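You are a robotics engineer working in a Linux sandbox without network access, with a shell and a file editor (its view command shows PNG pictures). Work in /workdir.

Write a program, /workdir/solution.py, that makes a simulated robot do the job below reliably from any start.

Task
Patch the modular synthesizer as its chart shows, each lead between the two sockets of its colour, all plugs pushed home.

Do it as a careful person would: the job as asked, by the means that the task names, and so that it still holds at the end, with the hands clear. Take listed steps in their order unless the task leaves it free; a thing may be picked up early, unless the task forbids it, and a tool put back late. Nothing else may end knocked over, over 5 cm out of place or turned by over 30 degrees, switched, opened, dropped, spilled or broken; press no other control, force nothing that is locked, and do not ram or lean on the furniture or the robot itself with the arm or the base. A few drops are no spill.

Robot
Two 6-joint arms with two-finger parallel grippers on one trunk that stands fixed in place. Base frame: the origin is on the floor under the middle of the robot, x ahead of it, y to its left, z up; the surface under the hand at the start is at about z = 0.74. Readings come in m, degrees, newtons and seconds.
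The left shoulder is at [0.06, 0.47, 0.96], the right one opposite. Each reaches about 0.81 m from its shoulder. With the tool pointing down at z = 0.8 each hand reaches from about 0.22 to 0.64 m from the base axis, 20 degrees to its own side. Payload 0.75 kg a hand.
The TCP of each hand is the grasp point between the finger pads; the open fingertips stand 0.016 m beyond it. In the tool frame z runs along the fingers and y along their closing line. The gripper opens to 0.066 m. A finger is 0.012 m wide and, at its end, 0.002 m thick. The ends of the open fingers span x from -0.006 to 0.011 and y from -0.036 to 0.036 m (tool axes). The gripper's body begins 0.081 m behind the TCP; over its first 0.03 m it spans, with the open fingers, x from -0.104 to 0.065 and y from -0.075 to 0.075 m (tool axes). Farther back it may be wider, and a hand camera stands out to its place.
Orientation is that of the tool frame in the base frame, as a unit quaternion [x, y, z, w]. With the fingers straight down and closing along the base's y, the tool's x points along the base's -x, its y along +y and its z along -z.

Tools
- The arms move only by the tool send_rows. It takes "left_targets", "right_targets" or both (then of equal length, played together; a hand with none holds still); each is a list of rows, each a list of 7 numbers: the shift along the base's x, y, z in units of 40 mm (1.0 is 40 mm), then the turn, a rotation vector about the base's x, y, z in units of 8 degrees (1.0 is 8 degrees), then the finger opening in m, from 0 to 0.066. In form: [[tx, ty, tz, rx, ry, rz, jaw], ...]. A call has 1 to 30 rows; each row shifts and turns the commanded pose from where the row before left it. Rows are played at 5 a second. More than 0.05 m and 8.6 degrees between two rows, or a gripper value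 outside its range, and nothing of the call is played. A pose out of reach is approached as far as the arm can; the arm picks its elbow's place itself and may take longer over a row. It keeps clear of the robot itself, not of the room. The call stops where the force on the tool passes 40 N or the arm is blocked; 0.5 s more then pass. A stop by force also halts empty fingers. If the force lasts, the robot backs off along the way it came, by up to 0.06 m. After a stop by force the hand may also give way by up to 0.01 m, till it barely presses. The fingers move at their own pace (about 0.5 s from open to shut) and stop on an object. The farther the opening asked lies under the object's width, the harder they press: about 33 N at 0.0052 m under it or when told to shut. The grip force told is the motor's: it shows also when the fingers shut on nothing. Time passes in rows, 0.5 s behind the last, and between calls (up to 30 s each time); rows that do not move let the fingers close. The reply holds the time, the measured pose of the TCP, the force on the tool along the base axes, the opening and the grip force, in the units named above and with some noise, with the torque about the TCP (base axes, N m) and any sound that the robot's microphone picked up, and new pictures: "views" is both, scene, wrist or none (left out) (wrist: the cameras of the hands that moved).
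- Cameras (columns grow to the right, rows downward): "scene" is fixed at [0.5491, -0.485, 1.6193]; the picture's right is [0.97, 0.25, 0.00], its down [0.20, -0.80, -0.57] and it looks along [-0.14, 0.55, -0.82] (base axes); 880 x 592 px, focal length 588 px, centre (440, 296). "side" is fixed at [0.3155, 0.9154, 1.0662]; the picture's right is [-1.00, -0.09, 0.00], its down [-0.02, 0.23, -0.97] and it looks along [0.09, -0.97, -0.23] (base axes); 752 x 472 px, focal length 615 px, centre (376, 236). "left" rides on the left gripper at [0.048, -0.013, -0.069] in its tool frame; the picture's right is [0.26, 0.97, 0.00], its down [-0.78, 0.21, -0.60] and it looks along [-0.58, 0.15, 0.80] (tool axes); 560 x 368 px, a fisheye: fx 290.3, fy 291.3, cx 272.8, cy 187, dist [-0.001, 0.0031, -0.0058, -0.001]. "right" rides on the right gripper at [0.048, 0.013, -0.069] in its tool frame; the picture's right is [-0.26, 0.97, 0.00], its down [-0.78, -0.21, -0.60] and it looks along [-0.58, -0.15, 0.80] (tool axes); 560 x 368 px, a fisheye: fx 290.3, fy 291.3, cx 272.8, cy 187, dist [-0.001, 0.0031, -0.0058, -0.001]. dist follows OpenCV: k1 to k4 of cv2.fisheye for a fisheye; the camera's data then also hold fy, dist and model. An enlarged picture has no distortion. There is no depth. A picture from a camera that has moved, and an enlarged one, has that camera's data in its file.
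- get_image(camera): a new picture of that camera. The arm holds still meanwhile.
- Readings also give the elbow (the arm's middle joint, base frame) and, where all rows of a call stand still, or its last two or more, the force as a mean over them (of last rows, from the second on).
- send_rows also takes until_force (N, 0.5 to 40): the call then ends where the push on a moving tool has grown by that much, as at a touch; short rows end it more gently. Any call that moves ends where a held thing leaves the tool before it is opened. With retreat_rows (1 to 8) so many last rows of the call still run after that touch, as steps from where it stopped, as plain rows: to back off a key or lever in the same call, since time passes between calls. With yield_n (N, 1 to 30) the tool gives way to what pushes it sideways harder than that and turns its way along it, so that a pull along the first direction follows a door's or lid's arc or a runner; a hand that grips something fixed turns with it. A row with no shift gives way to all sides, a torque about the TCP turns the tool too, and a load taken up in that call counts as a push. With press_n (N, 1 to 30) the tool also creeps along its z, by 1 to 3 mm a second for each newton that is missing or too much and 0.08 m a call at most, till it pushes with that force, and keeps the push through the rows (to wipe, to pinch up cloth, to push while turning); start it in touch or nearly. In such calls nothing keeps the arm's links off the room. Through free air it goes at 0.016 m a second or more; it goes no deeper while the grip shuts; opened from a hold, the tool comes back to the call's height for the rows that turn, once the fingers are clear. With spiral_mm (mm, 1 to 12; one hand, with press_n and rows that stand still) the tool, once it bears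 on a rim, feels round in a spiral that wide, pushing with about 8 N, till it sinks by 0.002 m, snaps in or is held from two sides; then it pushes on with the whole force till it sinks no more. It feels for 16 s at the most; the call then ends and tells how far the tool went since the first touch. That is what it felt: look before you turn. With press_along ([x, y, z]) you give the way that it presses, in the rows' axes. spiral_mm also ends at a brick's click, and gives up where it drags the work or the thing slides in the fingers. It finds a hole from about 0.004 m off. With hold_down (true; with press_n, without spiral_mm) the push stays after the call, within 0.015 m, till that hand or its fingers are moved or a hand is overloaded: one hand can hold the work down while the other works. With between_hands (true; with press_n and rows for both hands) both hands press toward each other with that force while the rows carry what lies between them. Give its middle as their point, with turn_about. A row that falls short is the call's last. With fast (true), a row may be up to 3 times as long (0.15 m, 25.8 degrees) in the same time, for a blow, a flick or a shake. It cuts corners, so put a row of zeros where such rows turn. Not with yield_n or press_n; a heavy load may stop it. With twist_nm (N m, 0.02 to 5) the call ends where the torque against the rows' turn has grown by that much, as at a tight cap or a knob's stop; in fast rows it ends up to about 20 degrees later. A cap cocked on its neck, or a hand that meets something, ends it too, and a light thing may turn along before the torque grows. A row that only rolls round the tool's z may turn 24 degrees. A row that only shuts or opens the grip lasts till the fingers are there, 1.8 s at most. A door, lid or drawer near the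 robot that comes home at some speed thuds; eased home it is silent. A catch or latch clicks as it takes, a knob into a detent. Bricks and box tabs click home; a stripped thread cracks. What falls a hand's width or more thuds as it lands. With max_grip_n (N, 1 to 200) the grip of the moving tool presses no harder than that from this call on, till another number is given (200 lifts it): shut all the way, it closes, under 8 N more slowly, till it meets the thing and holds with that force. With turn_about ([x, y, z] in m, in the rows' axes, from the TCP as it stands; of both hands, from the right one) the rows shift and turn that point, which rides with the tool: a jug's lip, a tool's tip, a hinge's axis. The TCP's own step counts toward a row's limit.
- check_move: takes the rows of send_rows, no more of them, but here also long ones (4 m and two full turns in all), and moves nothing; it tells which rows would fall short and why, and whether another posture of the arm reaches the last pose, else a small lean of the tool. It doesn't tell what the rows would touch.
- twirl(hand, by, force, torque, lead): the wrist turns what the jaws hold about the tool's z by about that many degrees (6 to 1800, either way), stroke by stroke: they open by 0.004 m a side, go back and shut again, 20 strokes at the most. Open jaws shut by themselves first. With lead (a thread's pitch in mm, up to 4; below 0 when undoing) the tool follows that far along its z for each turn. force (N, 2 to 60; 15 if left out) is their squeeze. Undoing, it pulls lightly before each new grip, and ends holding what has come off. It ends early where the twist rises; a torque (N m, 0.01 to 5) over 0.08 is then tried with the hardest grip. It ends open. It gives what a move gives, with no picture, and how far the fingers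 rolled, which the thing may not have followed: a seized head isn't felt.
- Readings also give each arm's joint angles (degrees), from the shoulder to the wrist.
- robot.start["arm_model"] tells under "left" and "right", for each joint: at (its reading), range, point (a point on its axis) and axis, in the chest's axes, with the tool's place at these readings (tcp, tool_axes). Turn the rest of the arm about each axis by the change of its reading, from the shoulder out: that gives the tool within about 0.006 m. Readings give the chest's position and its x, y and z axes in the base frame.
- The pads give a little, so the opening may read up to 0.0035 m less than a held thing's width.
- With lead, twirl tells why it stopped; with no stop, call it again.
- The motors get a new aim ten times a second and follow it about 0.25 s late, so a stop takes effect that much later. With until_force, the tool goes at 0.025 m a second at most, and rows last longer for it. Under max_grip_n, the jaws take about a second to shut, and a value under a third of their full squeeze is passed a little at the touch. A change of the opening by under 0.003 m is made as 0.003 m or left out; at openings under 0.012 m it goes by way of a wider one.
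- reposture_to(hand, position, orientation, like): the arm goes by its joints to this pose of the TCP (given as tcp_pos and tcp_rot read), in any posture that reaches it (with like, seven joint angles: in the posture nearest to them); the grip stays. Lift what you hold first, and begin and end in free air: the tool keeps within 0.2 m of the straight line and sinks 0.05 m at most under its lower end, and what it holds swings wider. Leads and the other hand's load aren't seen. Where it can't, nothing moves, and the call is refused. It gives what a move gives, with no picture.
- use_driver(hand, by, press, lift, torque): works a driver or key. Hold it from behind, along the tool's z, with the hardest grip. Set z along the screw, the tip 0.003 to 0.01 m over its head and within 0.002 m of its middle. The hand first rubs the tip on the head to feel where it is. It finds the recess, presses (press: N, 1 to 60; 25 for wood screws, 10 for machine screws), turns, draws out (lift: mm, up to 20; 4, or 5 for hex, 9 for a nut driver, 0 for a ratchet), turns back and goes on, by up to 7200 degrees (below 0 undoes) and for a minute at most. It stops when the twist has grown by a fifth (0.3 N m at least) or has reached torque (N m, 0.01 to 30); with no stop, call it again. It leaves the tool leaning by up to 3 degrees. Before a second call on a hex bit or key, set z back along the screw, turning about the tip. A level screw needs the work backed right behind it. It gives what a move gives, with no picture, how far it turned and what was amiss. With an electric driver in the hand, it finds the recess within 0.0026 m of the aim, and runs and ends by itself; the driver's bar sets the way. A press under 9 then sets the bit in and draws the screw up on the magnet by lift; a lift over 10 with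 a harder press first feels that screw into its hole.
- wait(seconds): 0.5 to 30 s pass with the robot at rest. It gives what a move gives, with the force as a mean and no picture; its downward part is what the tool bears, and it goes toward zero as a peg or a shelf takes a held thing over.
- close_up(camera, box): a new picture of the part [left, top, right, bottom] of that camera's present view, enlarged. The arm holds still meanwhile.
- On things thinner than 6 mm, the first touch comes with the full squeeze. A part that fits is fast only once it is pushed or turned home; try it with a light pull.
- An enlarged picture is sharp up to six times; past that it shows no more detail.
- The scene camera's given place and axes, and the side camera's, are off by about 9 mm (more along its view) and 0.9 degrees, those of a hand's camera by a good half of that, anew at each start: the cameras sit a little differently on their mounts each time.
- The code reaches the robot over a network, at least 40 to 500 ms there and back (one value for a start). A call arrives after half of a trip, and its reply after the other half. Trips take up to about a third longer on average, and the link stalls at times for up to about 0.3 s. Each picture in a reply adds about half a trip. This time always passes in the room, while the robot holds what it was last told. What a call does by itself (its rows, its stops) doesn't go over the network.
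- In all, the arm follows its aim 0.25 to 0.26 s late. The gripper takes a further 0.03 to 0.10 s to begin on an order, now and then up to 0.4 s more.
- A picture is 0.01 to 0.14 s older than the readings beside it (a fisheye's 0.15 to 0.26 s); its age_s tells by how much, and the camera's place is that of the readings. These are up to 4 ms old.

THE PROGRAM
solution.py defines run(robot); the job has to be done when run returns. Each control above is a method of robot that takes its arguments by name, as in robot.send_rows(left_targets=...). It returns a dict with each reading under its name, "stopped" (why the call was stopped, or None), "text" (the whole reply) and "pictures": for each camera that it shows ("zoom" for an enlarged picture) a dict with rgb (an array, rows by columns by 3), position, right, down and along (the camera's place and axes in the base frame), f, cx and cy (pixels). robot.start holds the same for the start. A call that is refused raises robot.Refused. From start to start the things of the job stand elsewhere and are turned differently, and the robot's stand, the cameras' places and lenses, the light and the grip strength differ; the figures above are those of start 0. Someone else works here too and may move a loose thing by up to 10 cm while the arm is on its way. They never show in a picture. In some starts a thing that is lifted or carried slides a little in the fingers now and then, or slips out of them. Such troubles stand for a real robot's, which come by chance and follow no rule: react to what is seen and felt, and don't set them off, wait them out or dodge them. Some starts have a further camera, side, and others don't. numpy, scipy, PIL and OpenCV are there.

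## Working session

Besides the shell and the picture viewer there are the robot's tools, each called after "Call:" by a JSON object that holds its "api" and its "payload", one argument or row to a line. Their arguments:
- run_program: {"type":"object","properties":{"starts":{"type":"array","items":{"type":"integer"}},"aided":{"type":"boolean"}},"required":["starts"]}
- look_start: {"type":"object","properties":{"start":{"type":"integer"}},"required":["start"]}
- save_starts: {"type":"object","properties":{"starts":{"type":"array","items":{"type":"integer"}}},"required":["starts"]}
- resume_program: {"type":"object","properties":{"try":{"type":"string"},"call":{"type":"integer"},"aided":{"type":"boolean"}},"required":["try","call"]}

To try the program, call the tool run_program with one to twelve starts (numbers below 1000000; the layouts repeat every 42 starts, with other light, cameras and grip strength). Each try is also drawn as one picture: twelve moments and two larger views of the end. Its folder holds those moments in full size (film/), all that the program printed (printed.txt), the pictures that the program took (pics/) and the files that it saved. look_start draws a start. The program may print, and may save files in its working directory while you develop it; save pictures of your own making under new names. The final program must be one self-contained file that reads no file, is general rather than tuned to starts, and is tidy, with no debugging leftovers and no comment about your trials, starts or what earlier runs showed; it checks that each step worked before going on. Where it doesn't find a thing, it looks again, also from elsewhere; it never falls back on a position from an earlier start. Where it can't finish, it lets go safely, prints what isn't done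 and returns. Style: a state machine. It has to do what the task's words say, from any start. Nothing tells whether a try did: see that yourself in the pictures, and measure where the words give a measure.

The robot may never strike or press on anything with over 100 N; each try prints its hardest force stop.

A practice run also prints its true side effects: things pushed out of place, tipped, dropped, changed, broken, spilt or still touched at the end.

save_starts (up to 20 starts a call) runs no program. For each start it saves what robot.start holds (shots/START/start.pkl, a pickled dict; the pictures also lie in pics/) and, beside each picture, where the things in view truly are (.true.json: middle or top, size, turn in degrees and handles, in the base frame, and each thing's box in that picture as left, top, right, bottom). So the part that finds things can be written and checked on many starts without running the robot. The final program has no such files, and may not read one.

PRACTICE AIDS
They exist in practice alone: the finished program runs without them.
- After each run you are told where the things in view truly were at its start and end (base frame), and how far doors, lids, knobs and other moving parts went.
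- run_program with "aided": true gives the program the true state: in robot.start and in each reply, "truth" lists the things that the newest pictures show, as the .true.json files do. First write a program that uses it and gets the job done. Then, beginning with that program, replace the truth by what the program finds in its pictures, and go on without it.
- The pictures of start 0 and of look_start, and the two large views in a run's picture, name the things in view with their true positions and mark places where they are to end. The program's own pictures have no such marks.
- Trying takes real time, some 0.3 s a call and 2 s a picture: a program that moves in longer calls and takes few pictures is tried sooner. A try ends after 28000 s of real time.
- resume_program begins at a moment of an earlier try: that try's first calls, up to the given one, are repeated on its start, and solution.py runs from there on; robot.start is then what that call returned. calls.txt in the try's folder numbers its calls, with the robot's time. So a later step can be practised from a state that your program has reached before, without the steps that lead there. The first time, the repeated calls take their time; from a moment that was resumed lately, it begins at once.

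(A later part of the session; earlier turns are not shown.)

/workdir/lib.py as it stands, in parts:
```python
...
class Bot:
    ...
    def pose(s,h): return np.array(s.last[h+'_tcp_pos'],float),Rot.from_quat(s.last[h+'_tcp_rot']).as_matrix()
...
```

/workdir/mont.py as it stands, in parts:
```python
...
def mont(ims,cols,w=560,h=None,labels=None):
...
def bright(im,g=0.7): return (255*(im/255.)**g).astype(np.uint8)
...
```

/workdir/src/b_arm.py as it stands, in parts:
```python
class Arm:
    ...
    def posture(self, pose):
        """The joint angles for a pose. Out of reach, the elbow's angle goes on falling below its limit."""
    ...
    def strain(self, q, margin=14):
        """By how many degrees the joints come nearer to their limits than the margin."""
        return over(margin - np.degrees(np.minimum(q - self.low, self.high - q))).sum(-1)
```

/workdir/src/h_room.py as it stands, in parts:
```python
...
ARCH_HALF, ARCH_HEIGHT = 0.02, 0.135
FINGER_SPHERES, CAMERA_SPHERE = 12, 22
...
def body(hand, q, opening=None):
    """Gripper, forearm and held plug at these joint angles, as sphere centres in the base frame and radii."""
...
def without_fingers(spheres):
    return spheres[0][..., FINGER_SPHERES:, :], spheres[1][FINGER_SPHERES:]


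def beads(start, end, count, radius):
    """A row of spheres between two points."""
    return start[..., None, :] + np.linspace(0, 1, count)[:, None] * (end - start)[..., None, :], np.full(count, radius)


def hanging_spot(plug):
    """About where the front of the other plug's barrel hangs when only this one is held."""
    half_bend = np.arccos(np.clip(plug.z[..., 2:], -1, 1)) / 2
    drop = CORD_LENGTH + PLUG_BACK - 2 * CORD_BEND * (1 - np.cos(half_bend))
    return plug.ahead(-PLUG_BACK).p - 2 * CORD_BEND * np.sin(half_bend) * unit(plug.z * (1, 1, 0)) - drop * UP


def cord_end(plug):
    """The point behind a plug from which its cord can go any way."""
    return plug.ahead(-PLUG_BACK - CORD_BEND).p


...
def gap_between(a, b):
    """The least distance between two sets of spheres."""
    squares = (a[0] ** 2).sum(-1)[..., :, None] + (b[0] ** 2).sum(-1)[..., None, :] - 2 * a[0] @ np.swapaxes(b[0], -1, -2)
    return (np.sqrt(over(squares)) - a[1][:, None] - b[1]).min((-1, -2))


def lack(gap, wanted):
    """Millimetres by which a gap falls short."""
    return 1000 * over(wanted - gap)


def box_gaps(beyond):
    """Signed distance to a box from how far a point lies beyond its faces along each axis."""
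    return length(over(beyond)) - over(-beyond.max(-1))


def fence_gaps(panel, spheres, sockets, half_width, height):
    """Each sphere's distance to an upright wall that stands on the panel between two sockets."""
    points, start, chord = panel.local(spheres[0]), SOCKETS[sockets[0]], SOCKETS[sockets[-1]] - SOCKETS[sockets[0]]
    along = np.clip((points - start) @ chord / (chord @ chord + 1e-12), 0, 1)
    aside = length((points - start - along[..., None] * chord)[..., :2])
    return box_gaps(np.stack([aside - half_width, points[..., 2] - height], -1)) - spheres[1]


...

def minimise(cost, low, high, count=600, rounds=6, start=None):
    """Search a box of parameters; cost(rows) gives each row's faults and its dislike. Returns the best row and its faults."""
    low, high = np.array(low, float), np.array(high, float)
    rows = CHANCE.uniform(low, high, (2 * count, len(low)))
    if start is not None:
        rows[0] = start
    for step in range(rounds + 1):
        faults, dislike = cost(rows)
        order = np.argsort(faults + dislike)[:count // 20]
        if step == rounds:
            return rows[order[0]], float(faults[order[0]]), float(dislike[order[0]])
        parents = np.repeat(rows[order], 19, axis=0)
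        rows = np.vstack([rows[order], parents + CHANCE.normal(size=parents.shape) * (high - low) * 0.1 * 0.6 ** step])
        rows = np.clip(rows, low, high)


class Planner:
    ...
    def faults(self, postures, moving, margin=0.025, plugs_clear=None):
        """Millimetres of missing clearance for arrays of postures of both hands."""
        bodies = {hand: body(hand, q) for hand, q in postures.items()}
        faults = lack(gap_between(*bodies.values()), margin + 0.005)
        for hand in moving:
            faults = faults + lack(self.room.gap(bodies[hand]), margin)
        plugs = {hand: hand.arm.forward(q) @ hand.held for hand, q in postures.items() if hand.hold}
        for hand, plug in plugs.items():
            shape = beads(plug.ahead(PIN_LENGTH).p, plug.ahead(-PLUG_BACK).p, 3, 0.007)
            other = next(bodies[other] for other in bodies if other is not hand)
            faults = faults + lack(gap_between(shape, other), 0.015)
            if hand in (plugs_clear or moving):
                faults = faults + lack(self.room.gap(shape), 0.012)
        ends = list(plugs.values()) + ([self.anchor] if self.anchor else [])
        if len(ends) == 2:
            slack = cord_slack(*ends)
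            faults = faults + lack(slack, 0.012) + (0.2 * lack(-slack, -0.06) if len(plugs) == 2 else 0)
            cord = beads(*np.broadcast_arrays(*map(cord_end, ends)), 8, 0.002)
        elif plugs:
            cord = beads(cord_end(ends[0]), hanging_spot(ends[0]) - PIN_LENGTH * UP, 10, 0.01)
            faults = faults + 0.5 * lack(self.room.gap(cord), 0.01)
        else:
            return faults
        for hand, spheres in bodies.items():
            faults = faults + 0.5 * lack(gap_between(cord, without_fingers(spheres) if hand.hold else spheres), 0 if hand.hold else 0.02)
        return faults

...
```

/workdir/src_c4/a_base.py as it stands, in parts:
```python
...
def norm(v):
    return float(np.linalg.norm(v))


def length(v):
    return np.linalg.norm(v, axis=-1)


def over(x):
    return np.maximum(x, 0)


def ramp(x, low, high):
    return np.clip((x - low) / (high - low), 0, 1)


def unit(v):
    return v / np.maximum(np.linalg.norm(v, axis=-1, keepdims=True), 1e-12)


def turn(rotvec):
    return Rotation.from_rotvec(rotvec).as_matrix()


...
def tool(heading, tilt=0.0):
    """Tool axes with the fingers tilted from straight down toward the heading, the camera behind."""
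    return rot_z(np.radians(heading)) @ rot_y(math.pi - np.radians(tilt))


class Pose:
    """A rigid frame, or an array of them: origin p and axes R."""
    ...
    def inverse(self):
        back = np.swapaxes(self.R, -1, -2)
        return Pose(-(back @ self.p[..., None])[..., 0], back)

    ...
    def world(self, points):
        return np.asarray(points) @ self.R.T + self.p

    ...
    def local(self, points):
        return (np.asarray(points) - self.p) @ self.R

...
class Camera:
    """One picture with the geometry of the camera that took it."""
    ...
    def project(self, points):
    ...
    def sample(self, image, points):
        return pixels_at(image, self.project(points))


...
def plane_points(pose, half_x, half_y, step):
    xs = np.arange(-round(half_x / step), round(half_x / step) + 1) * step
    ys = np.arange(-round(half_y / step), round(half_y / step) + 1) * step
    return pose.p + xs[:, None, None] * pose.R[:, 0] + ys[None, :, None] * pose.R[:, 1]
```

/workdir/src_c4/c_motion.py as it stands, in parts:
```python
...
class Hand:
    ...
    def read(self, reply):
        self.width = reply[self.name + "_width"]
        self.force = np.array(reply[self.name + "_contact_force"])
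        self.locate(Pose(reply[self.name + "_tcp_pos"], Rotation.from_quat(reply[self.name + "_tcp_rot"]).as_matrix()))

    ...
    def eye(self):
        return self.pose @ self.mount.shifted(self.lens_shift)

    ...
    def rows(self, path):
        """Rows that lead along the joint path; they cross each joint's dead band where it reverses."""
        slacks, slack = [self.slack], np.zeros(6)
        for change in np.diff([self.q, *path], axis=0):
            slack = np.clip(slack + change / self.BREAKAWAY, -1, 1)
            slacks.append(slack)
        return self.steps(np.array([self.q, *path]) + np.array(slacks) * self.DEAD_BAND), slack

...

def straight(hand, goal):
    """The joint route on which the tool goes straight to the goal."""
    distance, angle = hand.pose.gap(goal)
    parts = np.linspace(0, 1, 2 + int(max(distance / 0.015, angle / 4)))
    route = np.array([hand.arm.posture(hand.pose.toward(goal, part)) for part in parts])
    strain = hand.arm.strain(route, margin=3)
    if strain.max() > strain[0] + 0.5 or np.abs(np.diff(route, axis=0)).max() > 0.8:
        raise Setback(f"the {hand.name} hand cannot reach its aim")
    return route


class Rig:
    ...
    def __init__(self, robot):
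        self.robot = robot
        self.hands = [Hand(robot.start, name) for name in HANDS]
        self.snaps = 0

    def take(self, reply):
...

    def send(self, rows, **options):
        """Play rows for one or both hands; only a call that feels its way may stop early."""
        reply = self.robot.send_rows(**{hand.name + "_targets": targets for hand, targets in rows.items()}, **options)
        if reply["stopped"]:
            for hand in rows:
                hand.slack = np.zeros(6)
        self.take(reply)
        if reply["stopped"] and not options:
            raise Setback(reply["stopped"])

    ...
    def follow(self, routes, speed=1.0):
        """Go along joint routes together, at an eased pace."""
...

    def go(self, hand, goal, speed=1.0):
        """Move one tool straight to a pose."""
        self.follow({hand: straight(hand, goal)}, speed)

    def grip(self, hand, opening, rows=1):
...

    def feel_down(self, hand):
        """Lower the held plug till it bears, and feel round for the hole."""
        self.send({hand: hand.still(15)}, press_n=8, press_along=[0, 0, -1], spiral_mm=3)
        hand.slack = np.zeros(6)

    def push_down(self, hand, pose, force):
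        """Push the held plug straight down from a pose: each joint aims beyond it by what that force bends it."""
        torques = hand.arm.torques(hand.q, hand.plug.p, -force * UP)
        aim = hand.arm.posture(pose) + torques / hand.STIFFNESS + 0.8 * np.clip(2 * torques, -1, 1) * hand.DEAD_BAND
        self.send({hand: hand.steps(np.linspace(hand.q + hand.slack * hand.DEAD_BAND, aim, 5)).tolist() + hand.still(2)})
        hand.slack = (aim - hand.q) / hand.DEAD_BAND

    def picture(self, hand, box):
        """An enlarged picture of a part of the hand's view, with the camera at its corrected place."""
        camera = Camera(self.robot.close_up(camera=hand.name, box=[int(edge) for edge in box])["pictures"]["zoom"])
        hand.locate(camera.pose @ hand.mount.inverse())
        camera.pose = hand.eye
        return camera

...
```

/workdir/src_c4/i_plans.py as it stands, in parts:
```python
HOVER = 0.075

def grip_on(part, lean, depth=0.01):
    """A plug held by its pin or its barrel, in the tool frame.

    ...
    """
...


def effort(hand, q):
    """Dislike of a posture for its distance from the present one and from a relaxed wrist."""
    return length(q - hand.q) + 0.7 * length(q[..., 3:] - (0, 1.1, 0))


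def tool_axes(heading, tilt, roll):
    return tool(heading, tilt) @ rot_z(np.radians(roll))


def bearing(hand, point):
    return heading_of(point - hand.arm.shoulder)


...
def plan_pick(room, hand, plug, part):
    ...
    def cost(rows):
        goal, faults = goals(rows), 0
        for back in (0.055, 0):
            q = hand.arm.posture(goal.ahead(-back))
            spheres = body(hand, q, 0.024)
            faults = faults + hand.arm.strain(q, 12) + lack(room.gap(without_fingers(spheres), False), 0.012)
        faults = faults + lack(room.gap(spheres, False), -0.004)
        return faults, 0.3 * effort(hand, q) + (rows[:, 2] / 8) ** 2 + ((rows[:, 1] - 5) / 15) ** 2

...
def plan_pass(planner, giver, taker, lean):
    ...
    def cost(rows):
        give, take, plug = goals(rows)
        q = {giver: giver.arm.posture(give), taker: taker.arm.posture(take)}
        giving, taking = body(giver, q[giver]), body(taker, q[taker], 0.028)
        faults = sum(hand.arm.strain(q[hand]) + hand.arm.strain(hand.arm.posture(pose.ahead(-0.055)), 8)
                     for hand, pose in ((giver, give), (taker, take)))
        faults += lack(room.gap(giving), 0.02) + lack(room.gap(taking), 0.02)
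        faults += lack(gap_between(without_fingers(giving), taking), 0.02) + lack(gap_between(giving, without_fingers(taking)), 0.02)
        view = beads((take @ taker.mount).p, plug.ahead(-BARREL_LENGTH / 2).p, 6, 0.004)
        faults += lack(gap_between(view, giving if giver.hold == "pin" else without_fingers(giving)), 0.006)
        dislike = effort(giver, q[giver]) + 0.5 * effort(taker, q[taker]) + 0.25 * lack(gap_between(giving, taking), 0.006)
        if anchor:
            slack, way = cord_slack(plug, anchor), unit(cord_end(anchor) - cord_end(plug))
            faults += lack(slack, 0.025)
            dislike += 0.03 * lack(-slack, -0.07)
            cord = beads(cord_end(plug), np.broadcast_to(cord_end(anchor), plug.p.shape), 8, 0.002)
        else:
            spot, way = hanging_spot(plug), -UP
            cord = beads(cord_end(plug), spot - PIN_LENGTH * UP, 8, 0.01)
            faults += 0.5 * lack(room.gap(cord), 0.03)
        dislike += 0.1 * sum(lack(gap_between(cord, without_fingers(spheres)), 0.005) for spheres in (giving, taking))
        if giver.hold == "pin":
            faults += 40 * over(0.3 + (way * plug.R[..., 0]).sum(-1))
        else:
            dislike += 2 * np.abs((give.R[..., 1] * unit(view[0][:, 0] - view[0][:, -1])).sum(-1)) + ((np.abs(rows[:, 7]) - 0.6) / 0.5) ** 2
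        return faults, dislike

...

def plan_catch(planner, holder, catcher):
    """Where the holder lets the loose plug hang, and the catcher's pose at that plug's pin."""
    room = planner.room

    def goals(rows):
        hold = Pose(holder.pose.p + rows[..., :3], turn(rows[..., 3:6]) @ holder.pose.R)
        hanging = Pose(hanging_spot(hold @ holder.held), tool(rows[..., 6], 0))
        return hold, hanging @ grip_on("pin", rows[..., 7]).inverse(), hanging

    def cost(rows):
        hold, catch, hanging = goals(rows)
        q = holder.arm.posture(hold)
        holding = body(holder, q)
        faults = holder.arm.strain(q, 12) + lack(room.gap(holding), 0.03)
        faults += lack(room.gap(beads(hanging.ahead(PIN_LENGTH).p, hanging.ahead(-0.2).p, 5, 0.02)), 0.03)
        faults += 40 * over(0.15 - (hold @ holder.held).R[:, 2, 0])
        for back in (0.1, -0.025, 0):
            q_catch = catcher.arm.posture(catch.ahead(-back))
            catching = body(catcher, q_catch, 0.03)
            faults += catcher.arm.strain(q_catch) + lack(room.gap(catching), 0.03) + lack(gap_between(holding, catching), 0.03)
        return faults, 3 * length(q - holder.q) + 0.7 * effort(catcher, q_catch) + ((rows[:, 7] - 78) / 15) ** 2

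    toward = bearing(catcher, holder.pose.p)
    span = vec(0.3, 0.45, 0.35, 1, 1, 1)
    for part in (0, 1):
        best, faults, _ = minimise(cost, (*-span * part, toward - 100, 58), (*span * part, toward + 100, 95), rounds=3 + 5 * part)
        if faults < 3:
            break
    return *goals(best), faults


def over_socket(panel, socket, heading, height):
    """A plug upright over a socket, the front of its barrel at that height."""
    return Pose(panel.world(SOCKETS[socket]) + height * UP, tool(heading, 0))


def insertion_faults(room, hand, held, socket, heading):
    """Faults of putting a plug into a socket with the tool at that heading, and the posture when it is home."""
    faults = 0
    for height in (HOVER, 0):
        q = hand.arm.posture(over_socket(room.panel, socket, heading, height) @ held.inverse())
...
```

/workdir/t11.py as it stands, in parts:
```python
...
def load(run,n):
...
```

```bash
cd /workdir
python - <<'E'
p='src/h_room.py'; s=open(p).read()
a,b=s.index("def box_gaps("),s.index("def minimise(")
s=s[:a]+'''def fence_gaps(panel, spheres, pairs, half_width, height):
    """Each sphere's distance to the nearest of upright walls that stand on the panel between pairs of sockets."""
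    points = panel.local(spheres[0])
    starts, ends = (np.array([SOCKETS[pair[k]][:2] for pair in pairs]) for k in (0, 1))
    flat, chords = points[..., :2], ends - starts
    ahead, spans = flat @ chords.T - (starts * chords).sum(1), (chords ** 2).sum(1) + 1e-12
    along = np.clip(ahead / spans, 0, 1)
    squares = ((starts ** 2).sum(1) - 2 * flat @ starts.T + along * (along * spans - 2 * ahead)).min(-1) + (flat ** 2).sum(-1)
    return box_gaps(np.stack([np.sqrt(over(squares)) - half_width, points[..., 2] - height], -1)) - spheres[1]


def box_gaps(beyond):
    """Signed distance to a box from how far a point lies beyond its faces along each axis."""
    return length(over(beyond)) - over(-beyond.max(-1))


class Room:
    """What the hands keep clear of: the furniture, the synthesizer, its chart, and the leads that are patched."""

    def __init__(self):
        self.panel = None
        self.chart = None
        self.seated = {}

    def blocks(self):
        """Boxes as (frame, low corner, high corner)."""
        base = Pose(np.zeros(3), np.eye(3))
        blocks = [(base, (-1, -2, 0), (2, 2, TABLE_Z)), (base, (-1, -2, 0), (0.175, 2, 0.835))]
        blocks += [(base, (-0.1, y - 0.06, 0), (0.13, y + 0.06, 1.0)) for y in (0.47, -0.47)]
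        if self.panel:
            blocks += [(self.panel, (-0.085, -0.152, -0.1), (0.147, 0.152, 0.003)),
                       (self.panel, (0.08, -0.13, 0), (0.112, 0.13, 0.03))]
        return blocks + ([self.chart] if self.chart else [])

    def arches(self):
        """The pairs of sockets over which a cord stands."""
        return [(a, b) for a, b in itertools.combinations(sorted(self.seated), 2) if self.seated[a] == self.seated[b]]

    def gap(self, spheres):
        """The least distance from a set of spheres to the hard things in the room."""
        gaps = []
        for frame, low, high in self.blocks():
            inside = frame.local(spheres[0])
            gaps.append(box_gaps(np.maximum(low - inside, inside - high)) - spheres[1])
        if self.seated:
            gaps.append(fence_gaps(self.panel, spheres, list(zip(self.seated, self.seated)), BARREL_RADIUS, PLUG_BACK))
        return np.min(gaps, axis=(0, -1))

    def faults(self, spheres, margin):
        """Millimetres of missing clearance; cords give way, so those to cords count less."""
        faults, arches = lack(self.gap(spheres), margin), self.arches()
        if arches:
            faults = faults + 0.3 * lack(fence_gaps(self.panel, spheres, arches, ARCH_HALF, ARCH_HEIGHT).min(-1), margin)
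        return faults


'''+s[b:]
s=s.replace("lack(self.room.gap(bodies[hand]), margin)","self.room.faults(bodies[hand], margin)")
s=s.replace("lack(self.room.gap(shape), 0.012)","self.room.faults(shape, 0.012)")
s=s.replace("0.5 * lack(self.room.gap(cord), 0.01)","0.5 * self.room.faults(cord, 0.01)")
open(p,'w').write(s)

p='src/i_plans.py'; s=open(p).read()
s=s.replace("HOVER = 0.075","HOVER = 0.085\nLEANS = vec(24, 27, 30, 34, 38, 42)")
s=s.replace("lack(room.gap(without_fingers(spheres), False), 0.012)","room.faults(without_fingers(spheres), 0.012)")
s=s.replace("lack(room.gap(spheres, False), -0.004)","lack(room.gap(spheres), -0.004)")
s=s.replace("lack(room.gap(giving), 0.02) + lack(room.gap(taking), 0.02)","room.faults(giving, 0.02) + room.faults(taking, 0.02)")
s=s.replace("faults += 0.5 * lack(room.gap(cord), 0.03)","faults += 0.5 * room.faults(cord, 0.03) + lack(spot[:, 0], SAFE_X)")
s=s.replace("HOVER = 0.085\n","HOVER = 0.085\nSAFE_X = 0.31  # a lead hangs no nearer than this, so that it would fall on the table\n")
s=s.replace('''            dislike += 0.03 * lack(-slack, -0.07)
''','''            dislike += 0.03 * lack(-slack, -0.07) + wrenching(give @ giver.held, way)
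''')
s=s.replace('''def tool_axes(''','''def wrenching(plug, way):
    """Dislike of a cord that leads off this way from a held plug, for how it would turn the plug in the fingers."""
    return 2 * np.abs((way * plug.R[..., 0]).sum(-1)) + 3 * over((way * plug.z).sum(-1) + 0.3)


def tool_axes(''')
a=s.index("def plan_catch(")
s=s[:a]+'''def plan_catch(planner, holder, catcher):
    """Where the holder lets the other plug hang, and the catcher's pose at that plug's pin.

    A catcher that already holds that plug is placed where it can let it go.
    """
    room = planner.room

    def goals(rows):
        hold = Pose(holder.pose.p + rows[..., :3], turn(rows[..., 3:6]) @ holder.pose.R)
        hanging = Pose(hanging_spot(hold @ holder.held), tool(rows[..., 6], 0))
        grip = catcher.held.ahead(0.05) if catcher.hold else grip_on("pin", rows[..., 7])
        return hold, hanging @ grip.inverse(), hanging

    def cost(rows):
        hold, catch, hanging = goals(rows)
        q = holder.arm.posture(hold)
        holding = body(holder, q)
        faults = holder.arm.strain(q, 12) + room.faults(holding, 0.03) + lack(hanging.p[:, 0], SAFE_X - 0.01)
        faults += room.faults(beads(hanging.ahead(PIN_LENGTH).p, hanging.ahead(-0.2).p, 5, 0.02), 0.03)
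        faults += 0 if catcher.hold else 40 * over(0.15 - (hold @ holder.held).R[:, 2, 0])
        for back in (0.06, 0) if catcher.hold else (0.1, -0.025, 0):
            q_catch = catcher.arm.posture(catch.ahead(-back))
            catching = body(catcher, q_catch, 0.03)
            faults += catcher.arm.strain(q_catch) + room.faults(catching, 0.03) + lack(gap_between(holding, catching), 0.03)
        return faults, 3 * length(q - holder.q) + 0.7 * effort(catcher, q_catch) + ((rows[:, 7] - 78) / 15) ** 2

    toward = bearing(catcher, holder.pose.p)
    span = vec(0.3, 0.45, 0.35, 1, 1, 1)
    for part in (0, 1):
        best, faults, _ = minimise(cost, (*-span * part, toward - 100, 58), (*span * part, toward + 100, 95), rounds=3 + 5 * part)
        if faults < 3:
            break
    return *goals(best), faults


def over_socket(panel, socket, heading, height):
    """A plug upright over a socket, the front of its barrel at that height."""
    return Pose(panel.world(SOCKETS[socket]) + height * UP, tool(heading, 0))


class Seating:
    """How well a hand can put a plug into a socket, for arrays of grips and of the tool's headings."""

    def __init__(self, room, hand, socket, held=None, heading=None):
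        self.panel, self.spot, self.crowdings = room.panel, room.panel.world(SOCKETS[socket]), {}
        held = held or grip_on("barrel", LEANS[:, None])
        self.heading = bearing(hand, self.spot) + np.arange(-120, 121, 8) if heading is None else heading
        self.postures = [hand.arm.posture(over_socket(room.panel, socket, self.heading, height) @ held.inverse())
                         for height in (HOVER, 0)]
        self.spheres = body(hand, self.postures[1], 0.014)
        self.faults = sum(hand.arm.strain(q, 12) for q in self.postures) + lack(room.gap(without_fingers(self.spheres)), 0.008)
        self.awkwardness = ((lean_of(held) - 24) / 7) ** 2 + 0.5 * length(self.postures[1][..., 3:] - (0, 1.1, 0))

    def crowding(self, pair):
        """How much a cord over that pair of sockets is in the way; it may catch on the camera above all."""
        if pair not in self.crowdings:
            lens = self.spheres[0][..., CAMERA_SPHERE, :]
            gaps, view = (fence_gaps(self.panel, spheres, [pair], ARCH_HALF, ARCH_HEIGHT)
                          for spheres in (self.spheres, beads(lens, self.spot, 5, 0.0)))
            self.crowdings[pair] = (0.5 * lack(gaps[..., CAMERA_SPHERE], 0.012) + 0.07 * lack(gaps[..., CAMERA_SPHERE], 0.04)
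                                    + 0.1 * lack(gaps.min(-1), 0.012) + 0.15 * lack(view.min(-1), 0.005))
        return self.crowdings[pair]

    def dislike(self, arches, far_end=None):
        """Dislike among these cords, with the lead's own cord going to a far end that should not lie behind the hand."""
        dislike = self.awkwardness + sum(self.crowding(pair) for pair in arches)
        if far_end is None:
            return dislike
        way = far_end - self.spot
        return dislike + 10 * over(0.3 - np.cos(np.radians(self.heading) - np.arctan2(way[..., 1], way[..., 0])))

    def cost(self, arches, far_end=None):
        return 2 * self.faults + self.dislike(arches, far_end)


def plan_order(room, hands, pairs):
    """All ways to go on with these pairs of sockets, as (cost of all that is left, pair, hand, sockets in order)."""
    seatings = {(hand, socket): Seating(room, hand, socket) for hand in hands for pair in pairs for socket in pair}

    @functools.lru_cache(None)
    def ways(left):
        arches, found = room.arches() + [pair for pair in pairs if pair not in left], []
        for pair, hand in itertools.product(left, hands):
            later = min((way[0] for way in ways(left - {pair})), default=0)
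            for first, second in (pair, pair[::-1]):
                if second not in room.seated:
                    cost = seatings[hand, second].cost(arches, room.panel.world(SOCKETS[first])).min()
                    cost += 0 if first in room.seated else seatings[hand, first].cost(arches).min()
                    found.append((later + cost, pair, hand, (first, second)))
        return found

    return ways(frozenset(pairs))


def plan_insertion(planner, hand, helper, socket, shunned):
    """The heading for the inserting tool and, where the helper holds the lead's other plug, its place meanwhile."""
    room, spot = planner.room, planner.room.panel.world(SOCKETS[socket])

    def waiting(rows):
        return Pose(spot + rows[..., 1:4], tool_axes(rows[..., 4], rows[..., 5], rows[..., 6]))

    def cost(rows):
        seating = Seating(room, hand, socket, hand.held, rows[:, 0])
        faults, dislike = seating.faults, sum(4 * ramp(np.abs(rows[:, 0] - heading), 25, 0) for heading in shunned)
        if not helper.hold:
            return faults, dislike + seating.dislike(room.arches(), planner.anchor.p)
        wait = waiting(rows)
        q_wait, plug = helper.arm.posture(wait), wait @ helper.held
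        faults = faults + helper.arm.strain(q_wait) + 0.3 * lack(plug.p[:, 0], SAFE_X - 0.04)
        for q in seating.postures:
            faults = faults + planner.faults({hand: q, helper: q_wait}, [helper], margin=0.03, plugs_clear=[helper])
        dislike = dislike + 0.7 * effort(helper, q_wait) + 0.05 * lack(cord_end(plug)[:, 2], PANEL_Z + 0.12)
        dislike = dislike + wrenching(plug, unit(spot + 0.1 * UP - cord_end(plug)))
        return faults, dislike + seating.dislike(room.arches(), cord_end(plug))

    ahead, aside = bearing(hand, spot), bearing(helper, spot)
    best, faults, _ = minimise(cost, (ahead - 120, -0.27, -0.27, 0.06, aside - 90, -10, -120),
                               (ahead + 120, 0.2, 0.27, 0.28, aside + 90, 110, 120), count=800, rounds=8)
    return best[0], waiting(best), faults
'''
s=s.replace('''def effort(''','''def lean_of(held):
    return np.degrees(np.arctan2(held.z[..., 0], held.z[..., 2]))


def effort(''')
open(p,'w').write(s)

p='src/c_motion.py'; s=open(p).read()
a,b=s.index("    def feel_down("),s.index("    def push_down(")
s=s[:a]+s[b:]
s=s.replace('''def straight(hand, goal):
    """The joint route on which the tool goes straight to the goal."""
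    distance, angle = hand.pose.gap(goal)
    parts = np.linspace(0, 1, 2 + int(max(distance / 0.015, angle / 4)))
    route = np.array([hand.arm.posture(hand.pose.toward(goal, part)) for part in parts])
''','''def straight(hand, goals):
    """The joint route on which the tool goes straight to each of the goals in turn."""
    poses = [hand.pose]
    for goal in goals:
        distance, angle = poses[-1].gap(goal)
        poses += [poses[-1].toward(goal, part) for part in np.linspace(0, 1, 2 + int(max(distance / 0.015, angle / 4)))[1:]]
    route = np.array([hand.arm.posture(pose) for pose in poses])
''')
s=s.replace('''    def go(self, hand, goal, speed=1.0):
        """Move one tool straight to a pose."""
        self.follow({hand: straight(hand, goal)}, speed)
''','''    def go(self, hand, *goals, speed=1.0):
        """Move one tool straight to each pose in turn."""
        self.follow({hand: straight(hand, goals)}, speed)
''')
s=s.replace('''    def send(self, rows, **options):
        """Play rows for one or both hands; only a call that feels its way may stop early."""
        reply = self.robot.send_rows(**{hand.name + "_targets": targets for hand, targets in rows.items()}, **options)''','''    def send(self, rows):
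        """Play rows for one or both hands."""
        reply = self.robot.send_rows(**{hand.name + "_targets": targets for hand, targets in rows.items()})''')
s=s.replace('''if reply["stopped"] and not options:''','''if reply["stopped"]:''')
s=s.replace('''    def picture(self, hand, box):''','''    def overview(self, point, radius):
        """An enlarged picture from the scene camera of what lies within a radius of a point."""
        size = vec(*self.scene.rgb.shape[1::-1])
        middle, half = np.clip(self.scene.project(point), 0, size), self.scene.focal[0] * radius / norm(point - self.scene.pose.p)
        return self.close_up("scene", [*np.maximum(middle - half, 0), *np.minimum(middle + half, size)])

    def close_up(self, camera, box):
        return Camera(self.robot.close_up(camera=camera, box=[int(edge) for edge in box])["pictures"]["zoom"])

    def picture(self, hand, box):''')
s=s.replace('''Camera(self.robot.close_up(camera=hand.name, box=[int(edge) for edge in box])["pictures"]["zoom"])''','''self.close_up(hand.name, box)''')
s=s.replace('''        self.snaps = 0
''','''        self.scene = Camera(robot.start["pictures"]["scene"])
        self.snaps = 0
''')
open(p,'w').write(s)
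E
cat > t21.py <<'E'
from dbg import *
import json
ims=[]
for n in range(30):
    st=pickle.load(open(f'shots/{n}/start.pkl','rb')); cam=Camera(st['pictures']['scene'])
    P=plane_points(Pose((0.46,0,0.745),rot_z(math.pi)),0.3,0.52,0.002)
    if n<0: continue
    ims.append(bright(cam.sample(cam.rgb,P)[:,:,::-1]))
cv2.imwrite('v/m.png',mont(ims[:16],4,500,labels=list(range(16))))
E
python t21.py
```

```text
(no output)
```

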